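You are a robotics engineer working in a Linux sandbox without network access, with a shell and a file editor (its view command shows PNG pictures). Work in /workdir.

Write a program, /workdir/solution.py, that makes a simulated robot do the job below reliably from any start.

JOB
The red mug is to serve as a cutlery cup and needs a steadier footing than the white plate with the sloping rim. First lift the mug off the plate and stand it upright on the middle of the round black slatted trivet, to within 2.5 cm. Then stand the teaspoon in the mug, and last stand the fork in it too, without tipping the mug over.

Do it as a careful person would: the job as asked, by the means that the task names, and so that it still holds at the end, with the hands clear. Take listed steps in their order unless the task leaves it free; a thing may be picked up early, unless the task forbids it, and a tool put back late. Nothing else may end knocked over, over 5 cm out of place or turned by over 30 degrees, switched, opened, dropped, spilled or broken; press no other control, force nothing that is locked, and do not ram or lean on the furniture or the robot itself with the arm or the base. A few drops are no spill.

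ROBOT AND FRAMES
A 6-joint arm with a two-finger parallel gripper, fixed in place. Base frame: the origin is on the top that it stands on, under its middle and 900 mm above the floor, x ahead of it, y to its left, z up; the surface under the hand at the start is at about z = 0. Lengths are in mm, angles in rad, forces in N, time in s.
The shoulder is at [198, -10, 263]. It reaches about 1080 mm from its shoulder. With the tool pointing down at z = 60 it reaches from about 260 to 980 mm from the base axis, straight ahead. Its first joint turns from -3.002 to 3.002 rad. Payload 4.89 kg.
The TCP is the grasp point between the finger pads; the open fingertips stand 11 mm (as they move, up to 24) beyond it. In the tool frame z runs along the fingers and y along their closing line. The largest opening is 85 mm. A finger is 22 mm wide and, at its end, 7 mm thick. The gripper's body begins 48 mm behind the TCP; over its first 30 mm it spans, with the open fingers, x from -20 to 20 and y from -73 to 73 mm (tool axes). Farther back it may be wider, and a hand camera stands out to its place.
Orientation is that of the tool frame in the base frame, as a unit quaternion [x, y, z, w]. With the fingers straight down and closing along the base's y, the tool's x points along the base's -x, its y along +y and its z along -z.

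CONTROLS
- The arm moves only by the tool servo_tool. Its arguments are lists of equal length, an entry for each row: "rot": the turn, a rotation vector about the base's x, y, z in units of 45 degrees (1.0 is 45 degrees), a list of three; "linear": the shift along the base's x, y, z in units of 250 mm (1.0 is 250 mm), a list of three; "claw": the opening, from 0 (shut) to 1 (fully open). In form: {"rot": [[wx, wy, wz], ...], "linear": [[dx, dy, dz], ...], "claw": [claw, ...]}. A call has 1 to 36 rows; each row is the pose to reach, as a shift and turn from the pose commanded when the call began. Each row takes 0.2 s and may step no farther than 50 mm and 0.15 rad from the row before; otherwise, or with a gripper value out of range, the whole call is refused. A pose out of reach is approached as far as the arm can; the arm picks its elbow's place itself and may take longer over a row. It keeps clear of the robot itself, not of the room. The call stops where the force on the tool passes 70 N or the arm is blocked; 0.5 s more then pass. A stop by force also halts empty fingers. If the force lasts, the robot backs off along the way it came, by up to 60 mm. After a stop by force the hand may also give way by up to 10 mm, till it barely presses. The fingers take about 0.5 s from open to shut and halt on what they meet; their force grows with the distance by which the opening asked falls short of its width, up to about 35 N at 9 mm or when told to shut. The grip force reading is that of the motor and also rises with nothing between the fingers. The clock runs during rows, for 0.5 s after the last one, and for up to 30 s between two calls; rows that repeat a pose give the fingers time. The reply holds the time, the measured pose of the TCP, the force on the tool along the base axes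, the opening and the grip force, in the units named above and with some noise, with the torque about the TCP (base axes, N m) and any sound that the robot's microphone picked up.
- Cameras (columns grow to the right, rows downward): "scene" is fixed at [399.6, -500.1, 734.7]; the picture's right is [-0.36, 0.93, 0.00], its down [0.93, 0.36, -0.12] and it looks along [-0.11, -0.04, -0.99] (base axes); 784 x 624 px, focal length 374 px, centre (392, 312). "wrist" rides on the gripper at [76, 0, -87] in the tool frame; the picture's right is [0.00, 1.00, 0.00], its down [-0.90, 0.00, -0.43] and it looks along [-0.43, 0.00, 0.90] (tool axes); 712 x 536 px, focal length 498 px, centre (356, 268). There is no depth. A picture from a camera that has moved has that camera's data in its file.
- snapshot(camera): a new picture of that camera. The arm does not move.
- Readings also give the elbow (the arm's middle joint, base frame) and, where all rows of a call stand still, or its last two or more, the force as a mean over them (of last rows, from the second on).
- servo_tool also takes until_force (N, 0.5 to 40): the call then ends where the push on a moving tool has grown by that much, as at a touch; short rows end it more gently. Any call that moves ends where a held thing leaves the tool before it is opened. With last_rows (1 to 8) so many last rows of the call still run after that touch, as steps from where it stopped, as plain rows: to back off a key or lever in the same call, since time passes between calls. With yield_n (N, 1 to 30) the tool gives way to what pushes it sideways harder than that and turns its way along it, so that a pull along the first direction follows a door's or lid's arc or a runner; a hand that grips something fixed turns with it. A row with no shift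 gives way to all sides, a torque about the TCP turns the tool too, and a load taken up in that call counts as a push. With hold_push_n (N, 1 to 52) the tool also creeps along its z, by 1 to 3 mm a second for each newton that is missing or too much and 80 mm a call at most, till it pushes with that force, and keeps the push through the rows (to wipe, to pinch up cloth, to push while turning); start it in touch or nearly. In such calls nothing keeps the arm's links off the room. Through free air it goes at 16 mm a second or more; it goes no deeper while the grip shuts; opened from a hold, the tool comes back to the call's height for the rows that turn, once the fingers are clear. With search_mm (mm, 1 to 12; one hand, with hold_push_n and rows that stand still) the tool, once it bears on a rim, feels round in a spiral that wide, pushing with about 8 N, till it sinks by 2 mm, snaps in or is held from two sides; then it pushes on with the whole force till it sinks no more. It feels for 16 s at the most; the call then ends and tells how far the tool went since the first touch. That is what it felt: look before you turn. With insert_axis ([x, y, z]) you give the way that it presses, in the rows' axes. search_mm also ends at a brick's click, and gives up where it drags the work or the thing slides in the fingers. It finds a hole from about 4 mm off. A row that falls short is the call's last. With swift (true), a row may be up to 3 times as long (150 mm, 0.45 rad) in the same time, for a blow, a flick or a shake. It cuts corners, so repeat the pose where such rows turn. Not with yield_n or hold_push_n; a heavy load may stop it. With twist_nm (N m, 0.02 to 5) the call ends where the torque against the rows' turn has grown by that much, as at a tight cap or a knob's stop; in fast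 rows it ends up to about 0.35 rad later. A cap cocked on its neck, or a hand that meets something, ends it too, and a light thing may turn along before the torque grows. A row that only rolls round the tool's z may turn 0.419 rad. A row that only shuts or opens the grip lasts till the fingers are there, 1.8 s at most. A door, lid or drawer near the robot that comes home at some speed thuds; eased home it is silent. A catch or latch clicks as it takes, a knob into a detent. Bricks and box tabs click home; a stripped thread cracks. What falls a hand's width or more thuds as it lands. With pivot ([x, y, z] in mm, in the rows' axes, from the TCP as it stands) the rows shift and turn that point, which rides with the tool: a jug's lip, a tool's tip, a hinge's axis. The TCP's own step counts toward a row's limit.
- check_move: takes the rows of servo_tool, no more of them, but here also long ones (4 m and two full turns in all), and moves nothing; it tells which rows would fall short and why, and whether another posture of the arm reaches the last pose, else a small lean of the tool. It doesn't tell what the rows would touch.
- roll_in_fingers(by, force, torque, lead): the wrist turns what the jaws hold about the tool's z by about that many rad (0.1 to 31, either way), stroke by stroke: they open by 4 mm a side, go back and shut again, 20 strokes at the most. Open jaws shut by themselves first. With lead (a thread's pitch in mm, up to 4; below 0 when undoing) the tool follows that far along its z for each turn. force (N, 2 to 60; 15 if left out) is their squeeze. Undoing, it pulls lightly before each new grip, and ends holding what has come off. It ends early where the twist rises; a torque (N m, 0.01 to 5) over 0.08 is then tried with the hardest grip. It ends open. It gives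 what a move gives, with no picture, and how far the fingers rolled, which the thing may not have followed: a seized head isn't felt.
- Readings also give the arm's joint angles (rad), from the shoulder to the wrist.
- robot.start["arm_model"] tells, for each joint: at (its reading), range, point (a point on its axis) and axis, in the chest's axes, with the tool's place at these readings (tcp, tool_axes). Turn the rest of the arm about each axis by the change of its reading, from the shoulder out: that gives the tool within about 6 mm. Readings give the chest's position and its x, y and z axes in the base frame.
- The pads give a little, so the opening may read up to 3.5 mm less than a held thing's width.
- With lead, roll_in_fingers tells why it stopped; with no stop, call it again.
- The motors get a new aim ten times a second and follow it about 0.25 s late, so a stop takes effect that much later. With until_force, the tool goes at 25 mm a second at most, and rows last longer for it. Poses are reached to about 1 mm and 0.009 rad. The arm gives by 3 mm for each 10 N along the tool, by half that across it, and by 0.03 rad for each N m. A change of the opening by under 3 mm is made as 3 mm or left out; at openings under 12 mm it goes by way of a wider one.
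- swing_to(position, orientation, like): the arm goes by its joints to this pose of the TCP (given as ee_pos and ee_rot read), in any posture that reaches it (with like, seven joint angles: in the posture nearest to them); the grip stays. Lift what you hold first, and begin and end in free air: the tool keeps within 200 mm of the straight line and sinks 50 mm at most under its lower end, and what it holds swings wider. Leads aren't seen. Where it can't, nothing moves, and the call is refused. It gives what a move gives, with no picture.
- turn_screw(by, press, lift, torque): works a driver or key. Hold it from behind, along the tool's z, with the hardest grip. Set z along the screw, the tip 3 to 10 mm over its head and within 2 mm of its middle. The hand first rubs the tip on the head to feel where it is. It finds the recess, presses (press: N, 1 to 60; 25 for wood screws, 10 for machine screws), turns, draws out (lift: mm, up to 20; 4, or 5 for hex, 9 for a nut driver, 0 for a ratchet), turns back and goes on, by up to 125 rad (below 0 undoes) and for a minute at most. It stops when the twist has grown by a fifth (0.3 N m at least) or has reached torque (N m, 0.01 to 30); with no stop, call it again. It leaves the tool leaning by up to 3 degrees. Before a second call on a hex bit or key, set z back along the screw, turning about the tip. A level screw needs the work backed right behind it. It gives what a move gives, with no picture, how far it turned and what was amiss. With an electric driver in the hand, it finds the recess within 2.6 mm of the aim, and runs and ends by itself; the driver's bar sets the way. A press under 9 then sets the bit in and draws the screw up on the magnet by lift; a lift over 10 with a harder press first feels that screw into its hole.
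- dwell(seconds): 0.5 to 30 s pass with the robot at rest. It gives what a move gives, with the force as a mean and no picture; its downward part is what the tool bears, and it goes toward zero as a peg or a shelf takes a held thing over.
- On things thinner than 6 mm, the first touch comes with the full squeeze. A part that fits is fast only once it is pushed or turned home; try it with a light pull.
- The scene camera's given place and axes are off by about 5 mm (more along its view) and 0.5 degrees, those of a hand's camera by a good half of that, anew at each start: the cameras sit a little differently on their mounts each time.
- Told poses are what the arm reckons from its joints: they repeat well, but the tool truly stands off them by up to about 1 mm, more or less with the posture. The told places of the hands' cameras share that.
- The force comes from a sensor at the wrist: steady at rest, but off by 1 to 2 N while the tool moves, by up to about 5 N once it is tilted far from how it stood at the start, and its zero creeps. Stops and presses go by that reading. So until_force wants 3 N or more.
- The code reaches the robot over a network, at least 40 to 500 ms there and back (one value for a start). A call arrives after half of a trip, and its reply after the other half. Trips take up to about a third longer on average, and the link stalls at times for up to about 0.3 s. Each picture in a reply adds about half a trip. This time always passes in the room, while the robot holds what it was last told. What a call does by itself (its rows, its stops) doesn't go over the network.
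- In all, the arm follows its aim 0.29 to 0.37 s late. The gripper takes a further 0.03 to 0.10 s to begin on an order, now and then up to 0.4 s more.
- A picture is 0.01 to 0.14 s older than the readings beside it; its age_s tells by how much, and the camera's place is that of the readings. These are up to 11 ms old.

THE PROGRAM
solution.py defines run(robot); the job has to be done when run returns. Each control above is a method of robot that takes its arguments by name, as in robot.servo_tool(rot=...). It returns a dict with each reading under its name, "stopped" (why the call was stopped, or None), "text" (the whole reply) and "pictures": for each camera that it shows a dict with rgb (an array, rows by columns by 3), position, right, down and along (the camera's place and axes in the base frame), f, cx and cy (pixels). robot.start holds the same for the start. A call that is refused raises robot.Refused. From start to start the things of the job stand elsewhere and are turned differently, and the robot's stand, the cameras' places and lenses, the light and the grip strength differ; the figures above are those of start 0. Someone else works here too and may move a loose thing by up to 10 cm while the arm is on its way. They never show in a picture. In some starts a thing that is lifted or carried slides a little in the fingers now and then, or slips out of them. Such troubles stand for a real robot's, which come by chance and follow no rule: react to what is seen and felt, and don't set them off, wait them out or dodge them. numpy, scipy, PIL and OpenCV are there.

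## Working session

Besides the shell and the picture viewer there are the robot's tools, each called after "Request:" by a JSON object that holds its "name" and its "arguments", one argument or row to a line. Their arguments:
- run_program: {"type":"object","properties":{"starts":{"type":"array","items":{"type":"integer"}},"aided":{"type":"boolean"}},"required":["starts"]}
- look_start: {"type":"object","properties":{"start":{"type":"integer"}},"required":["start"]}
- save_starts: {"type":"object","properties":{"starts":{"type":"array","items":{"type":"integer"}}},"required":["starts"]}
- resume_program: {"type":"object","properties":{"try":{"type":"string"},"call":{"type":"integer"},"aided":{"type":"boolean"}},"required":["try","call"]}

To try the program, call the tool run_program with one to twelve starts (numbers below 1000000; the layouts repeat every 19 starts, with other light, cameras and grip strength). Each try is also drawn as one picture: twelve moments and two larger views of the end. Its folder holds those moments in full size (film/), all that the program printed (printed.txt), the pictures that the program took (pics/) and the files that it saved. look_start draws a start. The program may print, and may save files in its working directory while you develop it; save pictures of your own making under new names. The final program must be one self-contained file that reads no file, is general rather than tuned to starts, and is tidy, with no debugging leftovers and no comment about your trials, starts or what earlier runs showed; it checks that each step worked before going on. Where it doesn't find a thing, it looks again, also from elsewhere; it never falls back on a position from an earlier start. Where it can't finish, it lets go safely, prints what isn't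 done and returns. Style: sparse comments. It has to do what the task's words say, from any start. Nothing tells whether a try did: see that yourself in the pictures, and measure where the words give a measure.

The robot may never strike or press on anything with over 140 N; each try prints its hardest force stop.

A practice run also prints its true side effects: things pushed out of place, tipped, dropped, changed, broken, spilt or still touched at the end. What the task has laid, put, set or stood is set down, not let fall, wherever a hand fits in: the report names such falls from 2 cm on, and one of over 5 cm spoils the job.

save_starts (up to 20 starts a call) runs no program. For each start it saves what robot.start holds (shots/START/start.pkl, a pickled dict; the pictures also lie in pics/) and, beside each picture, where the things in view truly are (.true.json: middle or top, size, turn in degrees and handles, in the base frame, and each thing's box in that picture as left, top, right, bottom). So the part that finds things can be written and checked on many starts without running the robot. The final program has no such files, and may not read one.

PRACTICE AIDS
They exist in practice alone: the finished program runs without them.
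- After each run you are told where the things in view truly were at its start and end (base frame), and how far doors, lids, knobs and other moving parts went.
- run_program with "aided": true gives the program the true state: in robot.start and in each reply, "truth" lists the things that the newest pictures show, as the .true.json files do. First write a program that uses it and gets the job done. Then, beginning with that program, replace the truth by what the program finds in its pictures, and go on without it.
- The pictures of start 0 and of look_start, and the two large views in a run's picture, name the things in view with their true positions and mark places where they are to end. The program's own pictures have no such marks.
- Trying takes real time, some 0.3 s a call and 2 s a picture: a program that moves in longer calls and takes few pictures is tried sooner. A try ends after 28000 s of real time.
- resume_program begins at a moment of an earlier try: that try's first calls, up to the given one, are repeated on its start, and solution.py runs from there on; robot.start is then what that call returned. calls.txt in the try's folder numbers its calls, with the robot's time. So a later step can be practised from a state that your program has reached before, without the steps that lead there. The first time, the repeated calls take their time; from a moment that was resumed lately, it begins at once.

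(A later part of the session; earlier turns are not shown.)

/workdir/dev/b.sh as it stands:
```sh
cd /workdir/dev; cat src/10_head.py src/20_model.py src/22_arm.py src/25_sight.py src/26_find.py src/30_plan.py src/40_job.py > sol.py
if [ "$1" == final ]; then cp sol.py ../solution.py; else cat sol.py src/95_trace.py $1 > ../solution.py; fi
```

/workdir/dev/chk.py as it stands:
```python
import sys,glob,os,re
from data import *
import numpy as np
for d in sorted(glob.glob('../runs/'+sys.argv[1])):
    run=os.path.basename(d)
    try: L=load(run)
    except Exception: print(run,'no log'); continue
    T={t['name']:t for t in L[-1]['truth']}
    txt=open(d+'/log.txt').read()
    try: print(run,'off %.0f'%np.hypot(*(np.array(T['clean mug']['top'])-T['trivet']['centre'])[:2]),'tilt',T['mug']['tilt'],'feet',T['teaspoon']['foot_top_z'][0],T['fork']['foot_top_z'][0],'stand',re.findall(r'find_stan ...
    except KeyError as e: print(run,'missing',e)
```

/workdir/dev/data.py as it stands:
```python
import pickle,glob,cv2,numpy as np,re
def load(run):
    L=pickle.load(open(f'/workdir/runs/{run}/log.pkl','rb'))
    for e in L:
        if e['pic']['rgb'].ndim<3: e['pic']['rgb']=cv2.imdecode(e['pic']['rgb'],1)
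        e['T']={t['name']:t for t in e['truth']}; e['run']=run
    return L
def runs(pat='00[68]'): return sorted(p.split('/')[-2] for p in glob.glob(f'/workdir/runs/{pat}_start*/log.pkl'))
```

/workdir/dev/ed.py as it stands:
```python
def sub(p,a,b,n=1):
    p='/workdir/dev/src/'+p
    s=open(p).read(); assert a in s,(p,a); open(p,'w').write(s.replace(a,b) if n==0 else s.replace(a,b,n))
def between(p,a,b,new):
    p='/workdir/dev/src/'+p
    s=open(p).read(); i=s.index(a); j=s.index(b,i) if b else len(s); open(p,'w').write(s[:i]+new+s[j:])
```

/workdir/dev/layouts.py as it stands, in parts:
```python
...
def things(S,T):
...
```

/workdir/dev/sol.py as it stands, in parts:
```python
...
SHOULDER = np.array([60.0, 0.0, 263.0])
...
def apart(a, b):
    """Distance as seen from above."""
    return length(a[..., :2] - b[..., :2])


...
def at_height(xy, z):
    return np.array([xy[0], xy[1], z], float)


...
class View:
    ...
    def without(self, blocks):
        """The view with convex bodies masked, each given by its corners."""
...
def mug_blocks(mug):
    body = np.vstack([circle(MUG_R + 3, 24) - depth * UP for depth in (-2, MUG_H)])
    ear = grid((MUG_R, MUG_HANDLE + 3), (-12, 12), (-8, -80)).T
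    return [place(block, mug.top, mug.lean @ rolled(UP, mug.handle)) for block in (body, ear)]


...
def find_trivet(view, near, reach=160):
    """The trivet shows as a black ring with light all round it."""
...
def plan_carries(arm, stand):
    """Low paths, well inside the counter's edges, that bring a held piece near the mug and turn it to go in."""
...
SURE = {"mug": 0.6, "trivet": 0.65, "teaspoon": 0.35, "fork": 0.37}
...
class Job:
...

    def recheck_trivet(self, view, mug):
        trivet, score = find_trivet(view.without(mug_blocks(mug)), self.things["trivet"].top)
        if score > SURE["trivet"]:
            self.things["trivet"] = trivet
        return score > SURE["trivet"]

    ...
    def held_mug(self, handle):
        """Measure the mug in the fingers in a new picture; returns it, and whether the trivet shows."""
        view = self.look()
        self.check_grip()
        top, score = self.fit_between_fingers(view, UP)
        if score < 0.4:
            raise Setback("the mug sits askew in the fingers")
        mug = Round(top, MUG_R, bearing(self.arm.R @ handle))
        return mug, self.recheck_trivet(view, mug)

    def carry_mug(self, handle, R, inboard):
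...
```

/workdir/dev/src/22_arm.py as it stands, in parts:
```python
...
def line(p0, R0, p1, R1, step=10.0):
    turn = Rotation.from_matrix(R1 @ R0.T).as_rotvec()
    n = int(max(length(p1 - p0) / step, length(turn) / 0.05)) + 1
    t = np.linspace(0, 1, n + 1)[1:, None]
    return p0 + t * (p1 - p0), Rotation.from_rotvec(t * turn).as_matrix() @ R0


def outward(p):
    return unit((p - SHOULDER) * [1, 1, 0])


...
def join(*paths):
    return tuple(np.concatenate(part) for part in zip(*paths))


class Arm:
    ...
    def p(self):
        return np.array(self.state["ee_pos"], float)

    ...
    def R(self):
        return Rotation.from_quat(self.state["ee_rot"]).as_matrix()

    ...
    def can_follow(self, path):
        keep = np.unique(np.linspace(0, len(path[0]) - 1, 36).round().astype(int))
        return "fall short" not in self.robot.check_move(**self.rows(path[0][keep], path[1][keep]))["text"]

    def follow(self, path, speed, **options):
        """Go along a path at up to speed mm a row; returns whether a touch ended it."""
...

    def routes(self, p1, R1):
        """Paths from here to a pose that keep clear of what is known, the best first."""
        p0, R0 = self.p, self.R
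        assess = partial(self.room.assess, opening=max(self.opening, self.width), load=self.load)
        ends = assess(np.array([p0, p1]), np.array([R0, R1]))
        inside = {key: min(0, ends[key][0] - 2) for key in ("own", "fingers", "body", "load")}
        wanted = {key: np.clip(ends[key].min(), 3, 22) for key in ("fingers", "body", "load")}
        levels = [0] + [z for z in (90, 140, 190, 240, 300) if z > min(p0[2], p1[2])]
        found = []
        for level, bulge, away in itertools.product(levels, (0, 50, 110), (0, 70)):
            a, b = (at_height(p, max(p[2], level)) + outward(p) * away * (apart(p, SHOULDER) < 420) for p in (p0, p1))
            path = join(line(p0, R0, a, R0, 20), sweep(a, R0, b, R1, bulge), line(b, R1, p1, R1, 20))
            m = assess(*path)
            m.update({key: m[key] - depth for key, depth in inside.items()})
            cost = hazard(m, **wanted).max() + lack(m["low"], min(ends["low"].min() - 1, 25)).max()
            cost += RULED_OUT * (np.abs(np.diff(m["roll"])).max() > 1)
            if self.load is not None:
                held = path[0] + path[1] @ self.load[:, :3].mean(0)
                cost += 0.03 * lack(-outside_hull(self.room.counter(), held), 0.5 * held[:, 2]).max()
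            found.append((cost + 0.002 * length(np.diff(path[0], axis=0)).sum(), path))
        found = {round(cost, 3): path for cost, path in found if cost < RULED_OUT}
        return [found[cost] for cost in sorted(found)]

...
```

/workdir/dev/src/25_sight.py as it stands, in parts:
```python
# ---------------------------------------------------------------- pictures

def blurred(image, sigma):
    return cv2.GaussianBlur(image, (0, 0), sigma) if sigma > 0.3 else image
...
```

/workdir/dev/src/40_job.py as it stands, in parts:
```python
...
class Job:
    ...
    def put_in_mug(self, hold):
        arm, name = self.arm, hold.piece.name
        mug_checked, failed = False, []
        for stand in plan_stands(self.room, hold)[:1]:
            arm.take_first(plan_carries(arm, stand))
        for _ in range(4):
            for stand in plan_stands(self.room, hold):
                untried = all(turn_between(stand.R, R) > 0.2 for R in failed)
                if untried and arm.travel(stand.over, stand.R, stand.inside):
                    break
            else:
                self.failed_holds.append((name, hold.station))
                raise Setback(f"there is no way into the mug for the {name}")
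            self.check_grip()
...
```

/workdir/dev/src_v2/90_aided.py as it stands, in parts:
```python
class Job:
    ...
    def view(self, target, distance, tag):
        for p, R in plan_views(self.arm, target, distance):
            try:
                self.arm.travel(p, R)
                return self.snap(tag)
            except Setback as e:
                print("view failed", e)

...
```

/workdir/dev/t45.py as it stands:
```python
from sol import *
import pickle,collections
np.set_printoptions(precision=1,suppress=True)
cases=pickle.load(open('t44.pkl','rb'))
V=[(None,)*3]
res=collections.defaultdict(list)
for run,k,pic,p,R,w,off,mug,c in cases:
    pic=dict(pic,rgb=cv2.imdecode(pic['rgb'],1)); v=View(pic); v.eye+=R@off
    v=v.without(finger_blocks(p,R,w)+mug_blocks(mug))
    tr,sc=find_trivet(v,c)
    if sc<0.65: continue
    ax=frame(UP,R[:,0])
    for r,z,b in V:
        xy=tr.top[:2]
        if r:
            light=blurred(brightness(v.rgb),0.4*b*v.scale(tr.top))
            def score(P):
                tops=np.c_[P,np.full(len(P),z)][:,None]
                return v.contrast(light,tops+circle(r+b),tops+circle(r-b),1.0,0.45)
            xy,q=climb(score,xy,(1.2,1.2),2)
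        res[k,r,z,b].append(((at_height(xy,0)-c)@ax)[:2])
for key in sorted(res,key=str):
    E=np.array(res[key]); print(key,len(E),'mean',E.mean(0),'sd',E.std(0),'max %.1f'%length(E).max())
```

```bash
cd /workdir/dev; python t45.py; grep -E "find_trivet|fit_held|find_mug|let_go|##" ../runs/031_start76/log.txt | head -40; cat t42.py
```

```text
('down', None, None, None) 29 mean [-0.7  0.5] sd [1.  0.9] max 2.7
('first', None, None, None) 30 mean [0.2 0.2] sd [0.9 0.8] max 2.2
('held_mug', None, None, None) 29 mean [-0.5  0.5] sd [0.9 1. ] max 2.4
('move_mug', None, None, None) 29 mean [0.1 0.7] sd [0.9 1. ] max 2.8
('seen_in_mug', None, None, None) 29 mean [-0.7 -0.4] sd [1.3 1.3] max 3.2
    0     find_trivet 0.66 at [ 487. -395.   18.]
    4     find_trivet 0.94 err [-0.3 -0.2]
    9     find_mug 0.91 err [-1.   1.  -0.5] tilt 0
   14     find_mug 0.94 err [-0.8 -0.5 -0.5] tilt 0
   17     find_mug 0.92 err [-0.3 -0.6 -0.2] tilt 0
   23     fit_held_mug 0.86 err [-0.3 -1.   0.2] tilt 0 sag 0 at [ 304. -584.   72.]
   27     fit_held_mug 0.85 err [ 0.5  0.1 -1.8] tilt 1 sag 5 at [ 303. -584.   98.]
   27     find_trivet 0.00 none
   30     fit_held_mug 0.85 err [-0.1 -0.6 -3.4] tilt 1 sag 6 at [ 303. -584.  105.]
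   30     find_trivet 0.00 none
   33     fit_held_mug 0.85 err [ 0.4  0.2 -2.6] tilt 1 sag 5 at [ 333. -553.  105.]
   33     find_trivet 0.51 err [-18.8 -10.9]
   37     fit_held_mug 0.89 err [-0.6 -0.9 -1.7] tilt 1 sag 4 at [ 363. -522.  105.]
   37     find_trivet 0.47 err [-12.5 -11.4]
   41     fit_held_mug 0.90 err [ 0.4  0.6 -0.7] tilt 1 sag 3 at [ 393. -492.  105.]
   41     find_trivet 0.34 err [-34.4 -89.4]
   44     fit_held_mug 0.91 err [0.2 0.1 0.9] tilt 1 sag 2 at [ 423. -462.  106.]
   44     find_trivet 0.22 err [-6.2 50.9]
   48     fit_held_mug 0.88 err [ 0.1  0.1 -0.2] tilt 1 sag 2 at [ 452. -431.  105.]
   48     find_trivet 0.43 err [-4.6 -7.8]
   52     fit_held_mug 0.90 err [-1.5 -0.5 -0.7] tilt 1 sag 3 at [ 483. -402.  106.]
   52     find_trivet 0.87 err [-1.1 -8.2]
   54     fit_held_mug 0.89 err [-1.  -0.4 -0.8] tilt 1 sag 3 at [ 483. -408.  106.]
   54     find_trivet 0.85 err [-0.8 -8.3]
   57     fit_held_mug 0.91 err [-0.7  0.6  0.2] tilt 1 sag 2 at [ 483. -408.   88.]
   57     find_trivet 0.85 err [-0. -8.]
   60     let_go at [ 482.8 -408.3   87.7] tau 0
   62     find_mug 0.93 err [-0.  -0.2 -0.1] tilt 0
   62     find_trivet 0.88 err [0.  0.2]
  118 ## Setback: stopped in row 6: the held thing left the tool.
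  164 ## Setback: stopped in row 6: the held thing left the tool.
  230     let_go at [ 485.7 -406.4  122.3] tau 37
  237     find_mug 0.96 err [-0.9 -0.9  0.1] tilt 0
  237     find_trivet 0.92 err [ 0.7 -1.3]
  268 ## Setback: stopped in row 6: the held thing left the tool.
  333     let_go at [ 486.2 -403.6  134.6] tau 45
  340     find_mug 0.92 err [-1.  -0.4  0.2] tilt 0
  340     find_trivet 0.88 err [ 0.4 -0.7]
  340 ## Done: the mug stands 16 mm from the trivet's middle, with the teaspoon and the fork in it.
import sys,glob,os,pickle,numpy as np
for d in sorted(glob.glob('../runs/0[1-9]*')):
    run=os.path.basename(d)
    if run<sys.argv[1] or not os.path.exists(d+'/log.pkl'): continue
    try: L=pickle.load(open(d+'/log.pkl','rb'))
    except Exception: continue
    tr=[]
    for e in L:
        T={t['name']:t for t in e['truth']}
        if 'mug' in T and 'trivet' in T and T['mug']['foot_top_z'][0] in(17,18,19) and (e['tag'].endswith('move_mug') or 'stand_piece' in e['tag']):
            m=T['mug']; y=np.radians(m['yaw']); c=np.array(m['centre'][:2])-18.5*np.array([np.cos(y),np.sin(y)])
            tr.append((c,np.array(T['trivet']['centre'][:2]),e['tag'],T))
    if len(tr)<3: continue
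    out='%s set %.0f end %.0f'%(run,np.hypot(*(tr[0][0]-tr[0][1])),np.hypot(*(tr[-1][0]-tr[-1][1])))
    mv=[]
    for a,b in zip(tr,tr[1:]):
        if np.hypot(*(a[0]-b[0]))>1.5: mv.append('%.0f@%s(spoon z %s)'%(np.hypot(*(a[0]-b[0])),b[2].split('/')[-1],a[3].get('teaspoon',{}).get('foot_top_z')))
    T=tr[-1][3]
    if 'fork' in T and 'teaspoon' in T: out+=' dyaw %d ftilt %d'%((T['fork']['yaw']-T['teaspoon']['yaw']+180)%360-180,T['fork']['tilt'])
    print(out,*mv)
```

```bash
cd /workdir/dev; cat > e1.py <<'EOF'
from ed import *
sub('40_job.py','''    def recheck_trivet(self, view, mug):
        trivet, score = find_trivet(view.without(mug_blocks(mug)), self.things["trivet"].top)
        if score > SURE["trivet"]:
            self.things["trivet"] = trivet
''','''    def recheck_trivet(self, view, mug, slack=0.0):
        trivet, score = find_trivet(view.without(mug_blocks(mug)), self.things["trivet"].top)
        if score > SURE["trivet"] and apart(trivet.top, self.things["trivet"].top) >= slack:
            self.things["trivet"] = trivet
''')
sub('40_job.py','''        return mug, self.recheck_trivet(view, mug)
''','''        # The held mug hides much of the trivet, so only a clear shift of it counts.
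        return mug, self.recheck_trivet(view, mug, slack=11)
''')
EOF
python e1.py; ./b.sh; awk 'length>120' sol.py; python -c "import sol"
```

```text
(no output)
```

Request:
{"name": "run_program", "arguments": {
  "starts": [76,79,80,81,82,83],
  "aided": true
}}

```text
start 76: the program ran to its end; ended at 245 s after 116 calls; force stops 0; side effects: none; picture: runs/032_start76/film.png
truly, at the start (base frame, mm): mug middle [318.0, -557.0, 54.0], turned 135.0 degrees; trivet middle [484.0, -392.0, 9.0], turned 135.0 degrees; teaspoon middle [158.0, -284.0, 7.0], turned -157.0 degrees; clean mug top [330.0, -569.0, 13.0], turned 135.0 degrees; fork middle [248.0, -317.0, 11.0], turned 52.0 degrees; dinner plate middle [301.0, -576.0, 13.0], turned 135.0 degrees
truly, at the end (base frame, mm): mug middle [470.0, -388.0, 66.0], turned 134.0 degrees; trivet middle [484.0, -392.0, 9.0], turned 135.0 degrees; teaspoon middle [499.0, -392.0, 87.0], turned -147.0 degrees; fork middle [478.0, -427.0, 106.0], turned -77.0 degrees; dinner plate middle [301.0, -576.0, 13.0], turned 135.0 degrees
Setback: the mug has slid in the fingers.
Done: the mug stands 2 mm from the trivet's middle, with the teaspoon and the fork in it.

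start 79: the program ran to its end; ended at 251 s after 118 calls; force stops 0; side effects: none; picture: runs/032_start79/film.png
truly, at the start (base frame, mm): mug middle [612.0, -259.0, 54.0], turned -180.0 degrees; trivet middle [759.0, 30.0, 9.0], turned 14.0 degrees; teaspoon middle [458.0, 76.0, 7.0], turned -134.0 degrees; clean mug top [630.0, -259.0, 13.0], turned -180.0 degrees; fork middle [358.0, -162.0, 11.0], turned -146.0 degrees; egg cup middle [400.0, -401.0, 31.0], turned 180.0 degrees
truly, at the end (base frame, mm): mug middle [744.0, 29.0, 66.0], turned -178.0 degrees; trivet middle [759.0, 30.0, 9.0], turned 14.0 degrees; teaspoon middle [762.0, 21.0, 84.0], turned -32.0 degrees; clean mug top [762.0, 29.0, 25.0], turned -178.0 degrees; fork middle [788.0, 29.0, 105.0], turned -20.0 degrees; dinner plate middle [620.0, -281.0, 13.0], turned 180.0 degrees
Setback: stopped in row 8: the held thing left the tool.
Done: the mug stands 3 mm from the trivet's middle, with the teaspoon and the fork in it.

start 80: the program ran to its end; ended at 484 s after 254 calls; force stops 0; side effects: none; picture: runs/032_start80/film.png
truly, at the start (base frame, mm): mug middle [52.0, -475.0, 54.0], turned 90.0 degrees; trivet middle [294.0, -574.0, 9.0], turned 103.0 degrees; teaspoon middle [369.0, -324.0, 7.0], turned -86.0 degrees; clean mug top [52.0, -493.0, 13.0], turned 90.0 degrees; fork middle [208.0, -252.0, 11.0], turned 7.0 degrees; dinner plate middle [20.0, -522.0, 13.0], turned 90.0 degrees; egg cup middle [-100.0, -302.0, 31.0], turned 90.0 degrees
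truly, at the end (base frame, mm): mug middle [295.0, -561.0, 66.0], turned 90.0 degrees; trivet middle [294.0, -574.0, 9.0], turned 103.0 degrees; teaspoon middle [292.0, -585.0, 85.0], turned -68.0 degrees; clean mug top [295.0, -579.0, 25.0], turned 90.0 degrees; fork middle [316.0, -595.0, 105.0], turned -53.0 degrees; dinner plate middle [20.0, -522.0, 13.0], turned 90.0 degrees
Setback: stopped in row 6: the held thing left the tool.
Setback: there is no way into the mug for the fork.
Setback: there is no way into the mug for the fork.
Setback: stopped in row 6: the held thing left the tool.
Done: the mug stands 4 mm from the trivet's middle, with the teaspoon and the fork in it.

start 81: the program ran to its end; ended at 244 s after 128 calls; force stops 0; side effects: none; picture: runs/032_start81/film.png
truly, at the start (base frame, mm): mug middle [611.0, -202.0, 54.0], turned -180.0 degrees; trivet middle [684.0, 93.0, 9.0], turned -138.0 degrees; teaspoon middle [395.0, 145.0, 7.0], turned -115.0 degrees; clean mug top [629.0, -202.0, 13.0], turned -180.0 degrees; fork middle [382.0, -59.0, 11.0], turned 62.0 degrees
truly, at the end (base frame, mm): mug middle [667.0, 89.0, 66.0], turned -178.0 degrees; trivet middle [684.0, 93.0, 9.0], turned -138.0 degrees; teaspoon middle [689.0, 85.0, 84.0], turned -61.0 degrees; clean mug top [685.0, 89.0, 25.0], turned -178.0 degrees; fork middle [670.0, 111.0, 105.0], turned 109.0 degrees; dinner plate middle [663.0, -180.0, 13.0], turned 180.0 degrees
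Setback: the mug has slid in the fingers.
Done: the mug stands 3 mm from the trivet's middle, with the teaspoon and the fork in it.

start 82: the program ran to its end; ended at 177 s after 94 calls; force stops 0; side effects: none; picture: runs/032_start82/film.png
truly, at the start (base frame, mm): mug middle [538.0, -201.0, 54.0], turned -180.0 degrees; trivet middle [639.0, 53.0, 9.0], turned -10.0 degrees; teaspoon middle [397.0, -12.0, 7.0], turned -164.0 degrees; clean mug top [556.0, -201.0, 13.0], turned -180.0 degrees; fork middle [245.0, -187.0, 11.0], turned -53.0 degrees
truly, at the end (base frame, mm): mug middle [624.0, 52.0, 66.0], turned -180.0 degrees; trivet middle [639.0, 53.0, 9.0], turned -10.0 degrees; teaspoon middle [660.0, 45.0, 86.0], turned -154.0 degrees; clean mug top [642.0, 52.0, 25.0], turned -180.0 degrees; fork middle [657.0, 31.0, 104.0], turned -48.0 degrees; dinner plate middle [570.0, -224.0, 13.0], turned 180.0 degrees
Done: the mug stands 3 mm from the trivet's middle, with the teaspoon and the fork in it.

start 83: the program ran to its end; ended at 168 s after 87 calls; force stops 0; side effects: none; picture: runs/032_start83/film.png
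truly, at the start (base frame, mm): mug middle [602.0, -183.0, 54.0], turned 179.0 degrees; trivet middle [620.0, 30.0, 9.0], turned 180.0 degrees; teaspoon middle [450.0, 50.0, 7.0], turned -90.0 degrees; clean mug top [620.0, -183.0, 13.0], turned 179.0 degrees; fork middle [440.0, -150.0, 11.0], turned -90.0 degrees
truly, at the end (base frame, mm): mug middle [603.0, 30.0, 66.0], turned 179.0 degrees; trivet middle [620.0, 30.0, 9.0], turned -180.0 degrees; teaspoon middle [626.0, 28.0, 84.0], turned -49.0 degrees; clean mug top [621.0, 30.0, 25.0], turned 179.0 degrees; fork middle [603.0, 49.0, 105.0], turned 122.0 degrees; dinner plate middle [620.0, -230.0, 13.0], turned 180.0 degrees
Done: the mug stands 2 mm from the trivet's middle, with the teaspoon and the fork in it.
```

```bash
cd /workdir/dev; python chk.py '032*'; grep -vE "pic |find_trivet|fit_held" ../runs/032_start80/log.txt | cut -c1-190 | sed -n 10,110p
```

```text
032_start76 missing 'clean mug'
032_start79 off 3 tilt 0 feet 22.0 23.0 stand ['0.37', '0.53'] pics 33 cpu 53 rss 261
032_start80 off 5 tilt 0 feet 22.0 22.0 stand ['0.46', '0.44'] pics 49 cpu 121 rss 255
032_start81 off 4 tilt 0 feet 22.0 23.0 stand ['0.36', '0.42'] pics 36 cpu 50 rss 241
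032_start82 off 3 tilt 0 feet 19.0 23.0 stand ['0.44', '0.52'] pics 27 cpu 44 rss 233
032_start83 off 1 tilt 0 feet 23.0 22.0 stand ['0.42', '0.42'] pics 25 cpu 36 rss 234
   65     find fork 0.20 at [ 342. -511.   22.]
   65     examine fork 0.20 at [ 342. -511.   22.]
   71     find fork 0.11 err [-265.8 -157.2   42.4] face 1.0 tilt 0
   71     examine fork 0.11 err [-265.8 -157.2   42.4] face 1.0 tilt 0
   77     find fork 0.67 err [-1.5  1.  -2.3] face 1.0 tilt 0
   82     find fork 0.68 err [ 0.3  1.9 -2.2] face 1.0 tilt 0
   82     examine fork 0.68 err [ 0.3  1.9 -2.2] face 1.0 tilt 0
   91     find teaspoon 0.29 err [-238.5 -172.3  -60.1] face 0.9 tilt 0
   98     find teaspoon 0.20 err [381.3  56.8 -18.6] face 0.9 tilt 0
   98     examine teaspoon 0.20 err [381.3  56.8 -18.6] face 0.9 tilt 0
  106     find teaspoon 0.49 err [-0.7  0.5  2.5] face 1.0 tilt 0
  114     find teaspoon 0.39 err [-2.6  4.7  4.5] face -1.0 tilt 0
  121     find teaspoon 0.45 err [-2.1 -0.1  1.9] face 1.0 tilt 0
  121     examine teaspoon 0.54 err [-2.1 -0.1  2. ] face 1.0 tilt 0
  131     approach end -1 s 12 tilt 20 roll 9 side -1 open 23 bite 5.9 cost 5.0
  131     refit teaspoon 0.40 err [-0.5 -1.2  2. ] face 1.0 tilt 0 moved 2.3
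  141     refit teaspoon 0.39 err [-0.7 -1.2  2.1] face 1.0 tilt 0 moved 0.3
  144     close_on teaspoon w 5.6 off [-0.  -0.1  0.3] tau 22
  147   STOP stopped in row 6: the held thing left the tool; the commande [] at [ 360.3 -354.6   71.6] w 0.0 F [0.5, -0.5, -1.5]
  147   raise stopped in row 6: the held thing left the tool [ 360.3 -354.6   71.6]
  147 ## Setback: stopped in row 6: the held thing left the tool.
  155     find teaspoon 0.42 err [-0.9 -0.1  2.1] face 1.0 tilt 5
  161     find teaspoon 0.38 err [ 0.  -1.4  2. ] face 1.0 tilt 5
  161     examine teaspoon 0.46 err [-0.7 -0.2  2.2] face 1.0 tilt 5
  171     approach end -1 s 12 tilt 20 roll 9 side -1 open 23 bite 6.0 cost 5.4
  171     refit teaspoon 0.38 err [ 0.2 -0.9  2. ] face 1.0 tilt 5 moved 1.4
  181   STOP stopped in row 7: the force on the tool changed by as much a [] at [ 347.9 -341.3   28.8] w 23.1 F [-0.3, -0.7, -1.2]
  183     refit teaspoon 0.39 err [ 0.1 -1.2  2. ] face 1.0 tilt 5 moved 0.6
  186     close_on teaspoon w 5.6 off [ 0.1 -0.6 -1. ] tau 22
  196     take_first True to [ 220. -504.  102.] low 16
  200     take_first True to [ 301. -601.  221.] low 135
  205     look IN HAND err [ 0.3 -0.3  1.7] face 0.5 tilt 57 tiltpred 57
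  208     let_go at [ 295.5 -579.4  119.9] tau 36
  215     find_mug 0.86 err [0.  1.5 1.7] tilt 0
  215     find_standing teaspoon 0.46 err [-1.9  0.7  5.2] face 0.6 tilt 55
  221     find fork 0.63 err [-0.8  0.5 -2.4] face 1.0 tilt 0
  221     examine fork 0.63 err [-0.8  0.5 -2.4] face 1.0 tilt 0
  231     approach end -1 s 6 tilt -0 roll 10 side -1 open 24 bite 6.4 cost 2.9
  231     refit fork 0.58 err [ 2.3  0.3 -2.1] face 1.0 tilt 0 moved 3.1
  241     refit fork 0.51 err [ 0.  -0.6 -2.4] face 1.0 tilt 0 moved 2.7
  245     close_on fork w 9.2 off [ 0.4 -0.1 -0.4] tau 10
  256     take_first True to [ 242. -488.  140.] low 34
  256     take_first False to [ 242. -488.  140.] low 34
  256     travel NO WAY to [ 311. -575.  243.]
  256     take_first False to [ 242. -488.  140.] low 34
  256     travel NO WAY to [ 310. -571.  243.]
  256     take_first False to [ 242. -488.  140.] low 34
  256     travel NO WAY to [ 311. -579.  243.]
  256   check: (row 3: the arm would meet the robot's body; short by 21.0 mm and 0.0 rad; another posture of the arm reaches 
  256   check: (row 3: the arm would meet the robot's body; short by 21.0 mm and 0.0 rad; another posture of the arm reaches 
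  256     take_first False to [ 242. -488.  140.] low 34
  256     travel NO WAY to [ 328. -578.  238.]
  256     take_first False to [ 242. -488.  140.] low 34
  256     travel NO WAY to [ 280. -584.  243.]
  256     take_first False to [ 242. -488.  140.] low 34
  256     travel NO WAY to [ 320. -575.  241.]
  256   check: (row 3: the arm would meet the robot's body; short by 10.0 mm and 0.0 rad; another posture of the arm reaches 
  256   check: (row 3: the arm would meet the robot's body; short by 21.0 mm and 0.0 rad; another posture of the arm reaches 
  256     take_first False to [ 242. -488.  140.] low 34
  256     travel NO WAY to [ 311. -558.  241.]
  256     take_first False to [ 242. -488.  140.] low 34
  256     travel NO WAY to [ 320. -582.  241.]
  256     take_first False to [ 242. -488.  140.] low 34
  256     travel NO WAY to [ 319. -569.  241.]
  256   check: (row 3: the arm would meet the robot's body; short by 13.0 mm and 0.035 rad; another posture of the arm reache
  256   check: (row 3: the arm would meet the robot's body; short by 41.0 mm and 0.0 rad; another posture of the arm reaches 
  256     take_first False to [ 242. -488.  140.] low 34
  256     travel NO WAY to [ 279. -579.  243.]
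  256     take_first False to [ 242. -488.  140.] low 34
  256     travel NO WAY to [ 310. -571.  243.]
  256   check: (row 3: the arm would meet the robot's body; short by 21.0 mm and 0.0 rad; another posture of the arm reaches 
  256   check: (row 3: the arm would meet the robot's body; short by 21.0 mm and 0.0 rad; another posture of the arm reaches 
  256     take_first False to [ 242. -488.  140.] low 34
  256     travel NO WAY to [ 297. -562.  243.]
  256   check: (row 3: the arm would meet the robot's body; short by 21.0 mm and 0.0 rad; another posture of the arm reaches 
  256   check: (row 3: the arm would meet the robot's body; short by 21.0 mm and 0.0 rad; another posture of the arm reaches 
  256     take_first False to [ 242. -488.  140.] low 34
  256     travel NO WAY to [ 315. -578.  241.]
  256   check: (row 3: the arm would meet the robot's body; short by 21.0 mm and 0.0 rad; another posture of the arm reaches 
  256   check: (row 3: the arm would meet the robot's body; short by 21.0 mm and 0.0 rad; another posture of the arm reaches 
  256     take_first False to [ 242. -488.  140.] low 34
  256     travel NO WAY to [ 331. -581.  238.]
  256   raise there is no way into the mug for the fork [ 241.9 -487.6  140.3]
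  256 ## Setback: there is no way into the mug for the fork.
  269     take_first True to [ 217. -253.   73.] low 46
  272   STOP stopped in row 10: the force on the tool changed by as much  [] at [ 216.9 -253.8   27.1] w 8.9 F [-0.2, -0.9, -0.7]
  274     let_go at [ 216.9 -253.7   27.1] tau 10
  281     find fork 0.68 err [-1.  -0.3 -2.3] face 1.0 tilt 0
  289     find fork 0.67 err [-1.9  0.3 -1.4] face 1.0 tilt 0
  289     examine fork 0.72 err [ 0.6  0.  -2.4] face 1.0 tilt 0
  302     approach end -1 s 6 tilt 10 roll -0 side 1 open 24 bite 8.1 cost 6.5
  302     refit fork 0.53 err [ 1.4  1.3 -2.3] face 1.0 tilt 0 moved 1.7
  312   STOP stopped in row 7: the force on the tool changed by as much a [] at [ 217.  -248.6   25.4] w 24.4 F [0.4, -1.0, 1.0]
  314     refit fork 0.47 err [-0.7  1.2 -2.3] face 1.0 tilt 0 moved 2.2
  318     close_on fork w 7.3 off [-0.   0.6  0.3] tau 10
  329     take_first True to [ 243. -487.  141.] low 34
  329   check: (row 2: the arm would meet the robot's body; short by 15.0 mm and 0.0 rad; another posture of the arm reaches 
  329   check: (row 2: the arm would meet the robot's body; short by 15.0 mm and 0.0 rad; another posture of the arm reaches 
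  329   check: (row 2: the arm would meet the robot's body; short by 15.0 mm and 0.0 rad; another posture of the arm reaches 
  329     take_first False to [ 243. -487.  141.] low 34
  329     travel NO WAY to [ 311. -573.  243.]
```

View /workdir/runs/032_start80/film.png

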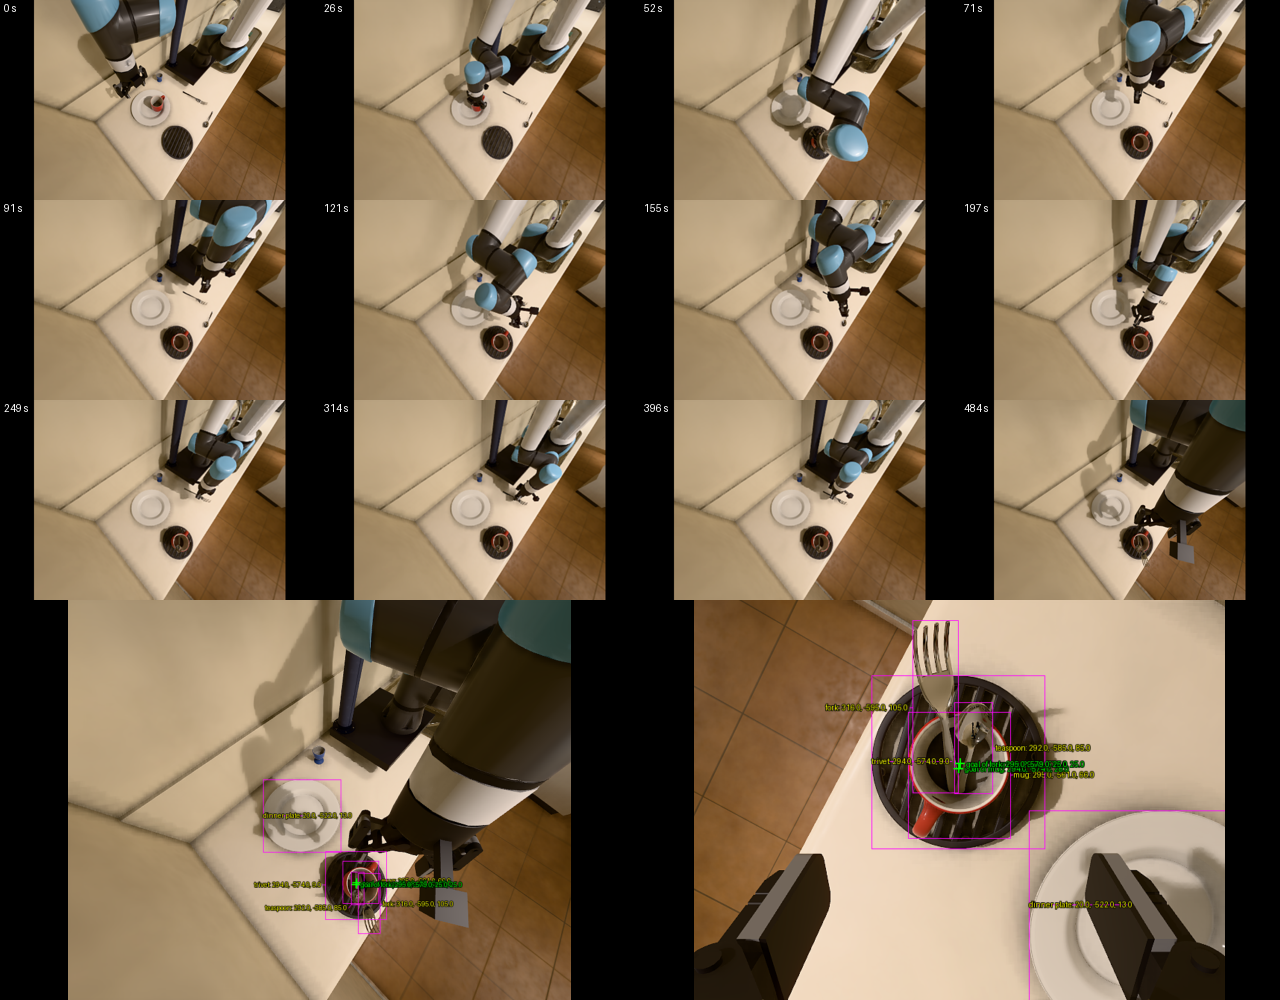

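```bash
cd /workdir/dev; grep -vE "pic |find_trivet|fit_held|take_first False|check:|NO WAY" ../runs/032_start80/log.txt | cut -c1-190 | sed -n 58,110p; grep -l "no way into" ../runs/*/log.txt; grep -c "NO WAY" ../runs/0[23]*/log.txt | grep -v ":0"; cat data.py; sed -n 1,400p ../runs/032_start80/calls.txt | awk 'NR>=125 && NR<=135' | cut -c1-200
```

```text
  289     find fork 0.67 err [-1.9  0.3 -1.4] face 1.0 tilt 0
  289     examine fork 0.72 err [ 0.6  0.  -2.4] face 1.0 tilt 0
  302     approach end -1 s 6 tilt 10 roll -0 side 1 open 24 bite 8.1 cost 6.5
  302     refit fork 0.53 err [ 1.4  1.3 -2.3] face 1.0 tilt 0 moved 1.7
  312   STOP stopped in row 7: the force on the tool changed by as much a [] at [ 217.  -248.6   25.4] w 24.4 F [0.4, -1.0, 1.0]
  314     refit fork 0.47 err [-0.7  1.2 -2.3] face 1.0 tilt 0 moved 2.2
  318     close_on fork w 7.3 off [-0.   0.6  0.3] tau 10
  329     take_first True to [ 243. -487.  141.] low 34
  329   raise there is no way into the mug for the fork [ 243.2 -487.3  140.9]
  329 ## Setback: there is no way into the mug for the fork.
  352     take_first True to [ 217. -248.   71.] low 46
  355   STOP stopped in row 10: the force on the tool changed by as much  [] at [ 216.8 -248.3   26.3] w 7.3 F [0.7, -0.2, 0.1]
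  357     let_go at [ 216.9 -248.2   26.2] tau 10
  365     find fork 0.68 err [ 0.   1.8 -2.4] face 1.0 tilt 0
  376     find fork 0.63 err [-1.2  0.5 -2.3] face 1.0 tilt 0
  376     examine fork 0.67 err [-1.8  1.3 -0.8] face 1.0 tilt 0
  388     approach end 1 s -20 tilt 0 roll 10 side -1 open 26 bite 4.8 cost 5.2
  388     refit fork 0.52 err [ 1.3  1.8 -2.1] face 1.0 tilt 0 moved 3.0
  399   STOP stopped in row 7: the force on the tool changed by as much a [] at [ 190.4 -252.5   26.7] w 26.4 F [0.6, -0.1, -0.6]
  400     refit fork 0.48 err [ 1.   1.7 -2.1] face 1.0 tilt 0 moved 0.6
  404     close_on fork w 8.9 off [-0.   0.3 -1.2] tau 10
  406   STOP stopped in row 6: the held thing left the tool; the commande [] at [ 190.4 -252.5   71.7] w 0.0 F [0.3, 0.2, -1.5]
  406   raise stopped in row 6: the held thing left the tool [ 190.4 -252.5   71.7]
  406 ## Setback: stopped in row 6: the held thing left the tool.
  413     find fork 0.66 err [-0.8  1.7 -2.2] face 1.0 tilt 0
  423     find fork 0.69 err [-2.2  0.6 -2.3] face 1.0 tilt 0
  423     examine fork 0.71 err [-2.4  0.8 -2. ] face 1.0 tilt 0
  436     approach end -1 s 6 tilt 20 roll -0 side 1 open 24 bite 7.9 cost 10.7
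  436     refit fork 0.46 err [ 0.6  1.6 -2.3] face 1.0 tilt 0 moved 3.3
  446   STOP stopped in row 7: the force on the tool changed by as much a [] at [ 209.  -243.2   26.3] w 24.4 F [1.2, -1.2, 1.4]
  448     refit fork 0.49 err [-1.4  1.6 -2.3] face 1.0 tilt 0 moved 2.0
  451     close_on fork w 7.6 off [ 0.1 -0.3 -0.3] tau 20
  463     take_first True to [ 229. -466.  124.] low 16
  468     take_first True to [ 311. -572.  245.] low 137
  473     look IN HAND err [ 1.5  0.3 -1.7] face 0.3 tilt 73 tiltpred 73
  475     let_go at [ 304.5 -566.   143.9] tau 53
  483     find_mug 0.86 err [1.3 2.6 0.7] tilt 0
  483     find_standing fork 0.44 err [ 3.1  1.  -2.4] face 0.6 tilt 51
  483 ## Done: the mug stands 4 mm from the trivet's middle, with the teaspoon and the fork in it.
  483 end cpu 121 rss 255
../runs/032_start80/log.txt
../runs/021_start29/log.txt:15
../runs/021_start37/log.txt:1
../runs/025_start56/log.txt:2
../runs/028_start61/log.txt:8
../runs/029_start64/log.txt:1
../runs/031_start76/log.txt:1
../runs/032_start80/log.txt:28
import pickle,glob,cv2,numpy as np,re
def load(run):
    L=pickle.load(open(f'/workdir/runs/{run}/log.pkl','rb'))
    for e in L:
        if e['pic']['rgb'].ndim<3: e['pic']['rgb']=cv2.imdecode(e['pic']['rgb'],1)
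        e['T']={t['name']:t for t in e['truth']}; e['run']=run
    return L
def runs(pat='00[68]'): return sorted(p.split('/')[-2] for p in glob.glob(f'/workdir/runs/{pat}_start*/log.pkl'))
125 260.6 s check_move
126 260.9 s check_move
127 261.4 s check_move
128 261.8 s check_move
129 262.3 s check_move
130 262.6 s check_move
131 263.2 s check_move
132 268.6 s servo_tool
133 271.9 s servo_tool
134 273.5 s servo_tool
135 276.1 s servo_tool
```

```bash
cd /workdir/dev; for r in 025_start56 028_start61 031_start76; do echo == $r; grep -B3 -A3 "NO WAY" ../runs/$r/log.txt | cut -c1-170 | head -30; done; cat t41.py | head -60; ls -la t4*.py t3*.py
```

```text
== 025_start56
  151     find_mug 0.88 err [ 0.6  2.8 -0.5] tilt 0
  151     find_trivet 0.96 err [-1.   1.7]
  151     find_standing teaspoon 0.40 err [-3.4  1.3  4.3] face 0.6 tilt 55
  151     travel NO WAY to [  57. -273.  206.]
  151     travel NO WAY to [  58. -268.  206.]
  162 pic 22 wrist work/stand_piece/still_lies_about/locate/examine [  97. -308.  196.]
  162     find fork 0.54 err [-1.2  0.4 -2.4] face 1.0 tilt 0
  162     examine fork 0.54 err [-1.2  0.4 -2.4] face 1.0 tilt 0
== 028_start61
   45     find_mug 0.91 err [ 1.5 -1.5  0.3] tilt 0
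   45     find_trivet 0.96 err [-0.  -3.4]
   45 pic 13 scene work/stand_piece/still_lies_about/locate/places [ 289. -580.  166.]
   45     travel NO WAY to [-178. -119.  198.]
   45     travel NO WAY to [-182.  -88.  189.]
   45     travel NO WAY to [-175. -123.  199.]
   45     travel NO WAY to [-182.  -88.  189.]
   45     travel NO WAY to [-206. -105.  194.]
   45     travel NO WAY to [-185.  -79.  185.]
   45     travel NO WAY to [-185.  -44.  163.]
   45     travel NO WAY to [-197. -124.  199.]
   45     examine fork 0.00 none
   52 pic 14 wrist work/stand_piece/still_lies_about/locate/examine [ 128. -425.  193.]
   52     find fork 0.22 err [263.4 110.8   5.9] face 1.0 tilt 0
== 031_start76
  172     find teaspoon 0.44 err [-0.4  0.3  2. ] face 1.0 tilt 0
  172   check: (row 8: the arm would meet the robot's body; short by 4.0 mm and 0.017 rad; no clear posture reaches the last 
  172   check: (row 10: the arm would meet the robot's body; short by 6.0 mm and 0.017 rad; no clear posture reaches the last
  172     travel NO WAY to [ 126. -274.  201.]
  182 pic 28 wrist work/stand_piece/still_lies_about/locate/examine [ 171. -274.  206.]
  182     find teaspoon 0.54 err [-0.8  0.1  2.3] face 1.0 tilt 0
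  182     examine teaspoon 0.56 err [-0.1  0.2  2.2] face 1.0 tilt 0
from t36 import *
import time
np.set_printoptions(precision=0,suppress=True)
class A: pass
for s in range(19):
  row=[]
  for n in PROFILES:
    room=mkroom(s)
    if n not in room.things or 'plate' not in room.things: continue
    if n=='fork': room.things.pop('teaspoon',None)
    q=room.things[n]
    H=plan_holds(room,q,[])
    opts=[(h.cost+st.cost,h,st) for h in H[:6] for st in plan_stands(room,h)[:1]]
    _,h,st=min(opts,key=lambda o:o[0])
    room.things.pop(n)
    a=A(); a.room=room; a.p=h.p+45*h.way_out; a.R=h.R; a.width=6; a.load=h.piece.balls()
    t=time.time(); P=plan_carries(a,st); t=time.time()-t
    if not P: row.append(n[0]+' NONE'); continue
    p,R=P[0]
    row.append('%s n%d z %.0f left %.2f dist %.0f depth %.0f %.1fs'%(n[0],len(P),p[-1][2],turn_between(R[-1],st.R),apart(p[-1],st.over),-outside_hull(room.counter(),p[-1]),t))
  print(s,' | '.join(row))
-rw-r--r-- 1 agent agent  902 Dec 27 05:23 t3.py
-rw-r--r-- 1 agent agent 1227 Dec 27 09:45 t30.py
-rw-r--r-- 1 agent agent 1234 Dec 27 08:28 t31.py
-rw-r--r-- 1 agent agent  730 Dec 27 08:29 t32.py
-rw-r--r-- 1 agent agent  353 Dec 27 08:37 t33.py
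-rw-r--r-- 1 agent agent  806 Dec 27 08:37 t34.py
-rw-r--r-- 1 agent agent  460 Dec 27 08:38 t35.py
-rw-r--r-- 1 agent agent 1698 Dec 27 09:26 t36.py
-rw-r--r-- 1 agent agent  482 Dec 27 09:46 t37.py
-rw-r--r-- 1 agent agent  746 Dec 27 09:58 t38.py
-rw-r--r-- 1 agent agent  861 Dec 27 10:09 t39.py
-rw-r--r-- 1 agent agent 1671 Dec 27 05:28 t4.py
-rw-r--r-- 1 agent agent  365 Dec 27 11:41 t40.py
-rw-r--r-- 1 agent agent  883 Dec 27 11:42 t41.py
-rw-r--r-- 1 agent agent 1167 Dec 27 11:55 t42.py
-rw-r--r-- 1 agent agent 1220 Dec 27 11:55 t43.py
-rw-r--r-- 1 agent agent 1369 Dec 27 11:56 t44.py
-rw-r--r-- 1 agent agent  951 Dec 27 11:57 t45.py
```

```bash
cd /workdir/dev; cat t36.py; cat > e1.py <<'EOF'
from ed import *
sub('22_arm.py','''    def routes(self, p1, R1):
        """Paths from here to a pose that keep clear of what is known, the best first."""
        p0, R0 = self.p, self.R
''','''    def routes(self, p0, R0, p1, R1):
        """A choice of paths between two poses that keep clear of what is known, the best first."""
''')
sub('22_arm.py','''        found = []
        for level, bulge, away in itertools.product(levels, (0, 50, 110), (0, 70)):
            a, b = (at_height(p, max(p[2], level)) + outward(p) * away * (apart(p, SHOULDER) < 420) for p in (p0, p1))
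''','''        exits = [outward(p) * (apart(p - 120 * R[:, 2], SHOULDER) < 460) for p, R in ((p0, R0), (p1, R1))]
        found = []
        for level, bulge, away in itertools.product(levels, (0, 50, 110), (0, 70)):
            a, b = (at_height(p, max(p[2], level)) + away * way for p, way in zip((p0, p1), exits))
''')
between('22_arm.py','''        return [found[cost] for cost in sorted(found)]''','''

# ---------------------------------------------------------------- pictures''' if False else None,'''        paths = [found[cost] for cost in sorted(found)]
        return paths[:2] + paths[3::5]

    def take_first(self, paths, sequels):
        """Follow the first path that the arm can, along with one of the sequels to its end; returns whether it went."""
        for path in paths:
            if any(self.can_follow(join(path, sequel)) for sequel in sequels(path[0][-1], path[1][-1])):
                self.follow(path, 35.0 if self.load is None else 26.0)
                return True
        return False

    def travel(self, p, R, onward=None):
        """Go to a pose, provided that the arm can go straight onward from there; returns whether it went."""
        onward = p if onward is None else onward
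        return self.take_first(self.routes(self.p, self.R, p, R), lambda *end: [line(*end, onward, R)])


''')
sub('40_job.py','''            arm.take_first(plan_carries(arm, stand))
''','''            arm.take_first(plan_carries(arm, stand), partial(arm.routes, p1=stand.over, R1=stand.R))
''')
EOF
tail -c 300 src/22_arm.py | cat -A | tail -8; head -3 src/25_sight.py
```

```text
import sol
from sol import *
from layouts import *
import pickle,sys
def mkroom(s):
    st=pickle.load(open('../shots/%d/start.pkl'%s,'rb'))
    room=Room(np.array(st['ee_pos']),np.array(st['pictures']['scene']['position']))
    th=things(sol,truth(s)); room.things.update(th)
    th=room.things; th['mug']=Round(at_height(th['trivet'].top,113),39,th['mug'].handle)
    for n in PROFILES:
        if n in th: th[n]=lay(room,n,th[n].origin,bearing(th[n].axes[:,0]))
    return room
def lay(room,n,c,yaw,roll=0):
    o,a=lying(n,room.ground,*np.array([[c[0],c[1],yaw,roll]]).T); return Piece(n,o[0],a[0])
def samples(seed,N):
    rng=np.random.default_rng(seed)
    while N:
        s=rng.integers(19); n=rng.choice(list(PROFILES)); room=mkroom(s)
        if n not in room.things or 'plate' not in room.things: continue
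        pc=room.things.pop(n)
        if n=='fork': room.things.pop('teaspoon',None)
        q=lay(room,n,pc.origin+rng.uniform(40,100)*heading(rng.uniform(0,7)),bearing(pc.axes[:,0])+rng.uniform(-.3,.3))
        b=q.balls()[:,:3]
        ped=to_pedestal(b*[1,1,0]+80*UP).min()
        if ped<10 or room.ground(b,10).any() or room.gap(b,2)<10: continue
        room.things[n]=q; N-=1
        yield s,n,room,q,ped
if __name__=='__main__':
    bad=0
    for s,n,room,q,ped in samples(int(sys.argv[1]),150):
        H=plan_holds(room,q,[])
        opts=[(h.cost+st.cost,h) for h in H[:3] for st in plan_stands(room,h)[:1]]
        h=min(opts,key=lambda o:o[0])[1] if opts else None
        if h is None or h.bite<2 or h.cost>8:
            print(s,n,q.origin.round(),'ped %.0f'%ped,'NONE %d'%len(H) if h is None else 'st %d bite %.1f cost %.1f'%(h.station,h.bite,h.cost),flush=True)
                return True$
        return False$
$
    def travel(self, p, R, onward=None):$
        routes = self.routes(p, R)$
        return self.take_first(routes[:2] + routes[3::5], onward)$
$
$
# ---------------------------------------------------------------- pictures

def blurred(image, sigma):
```

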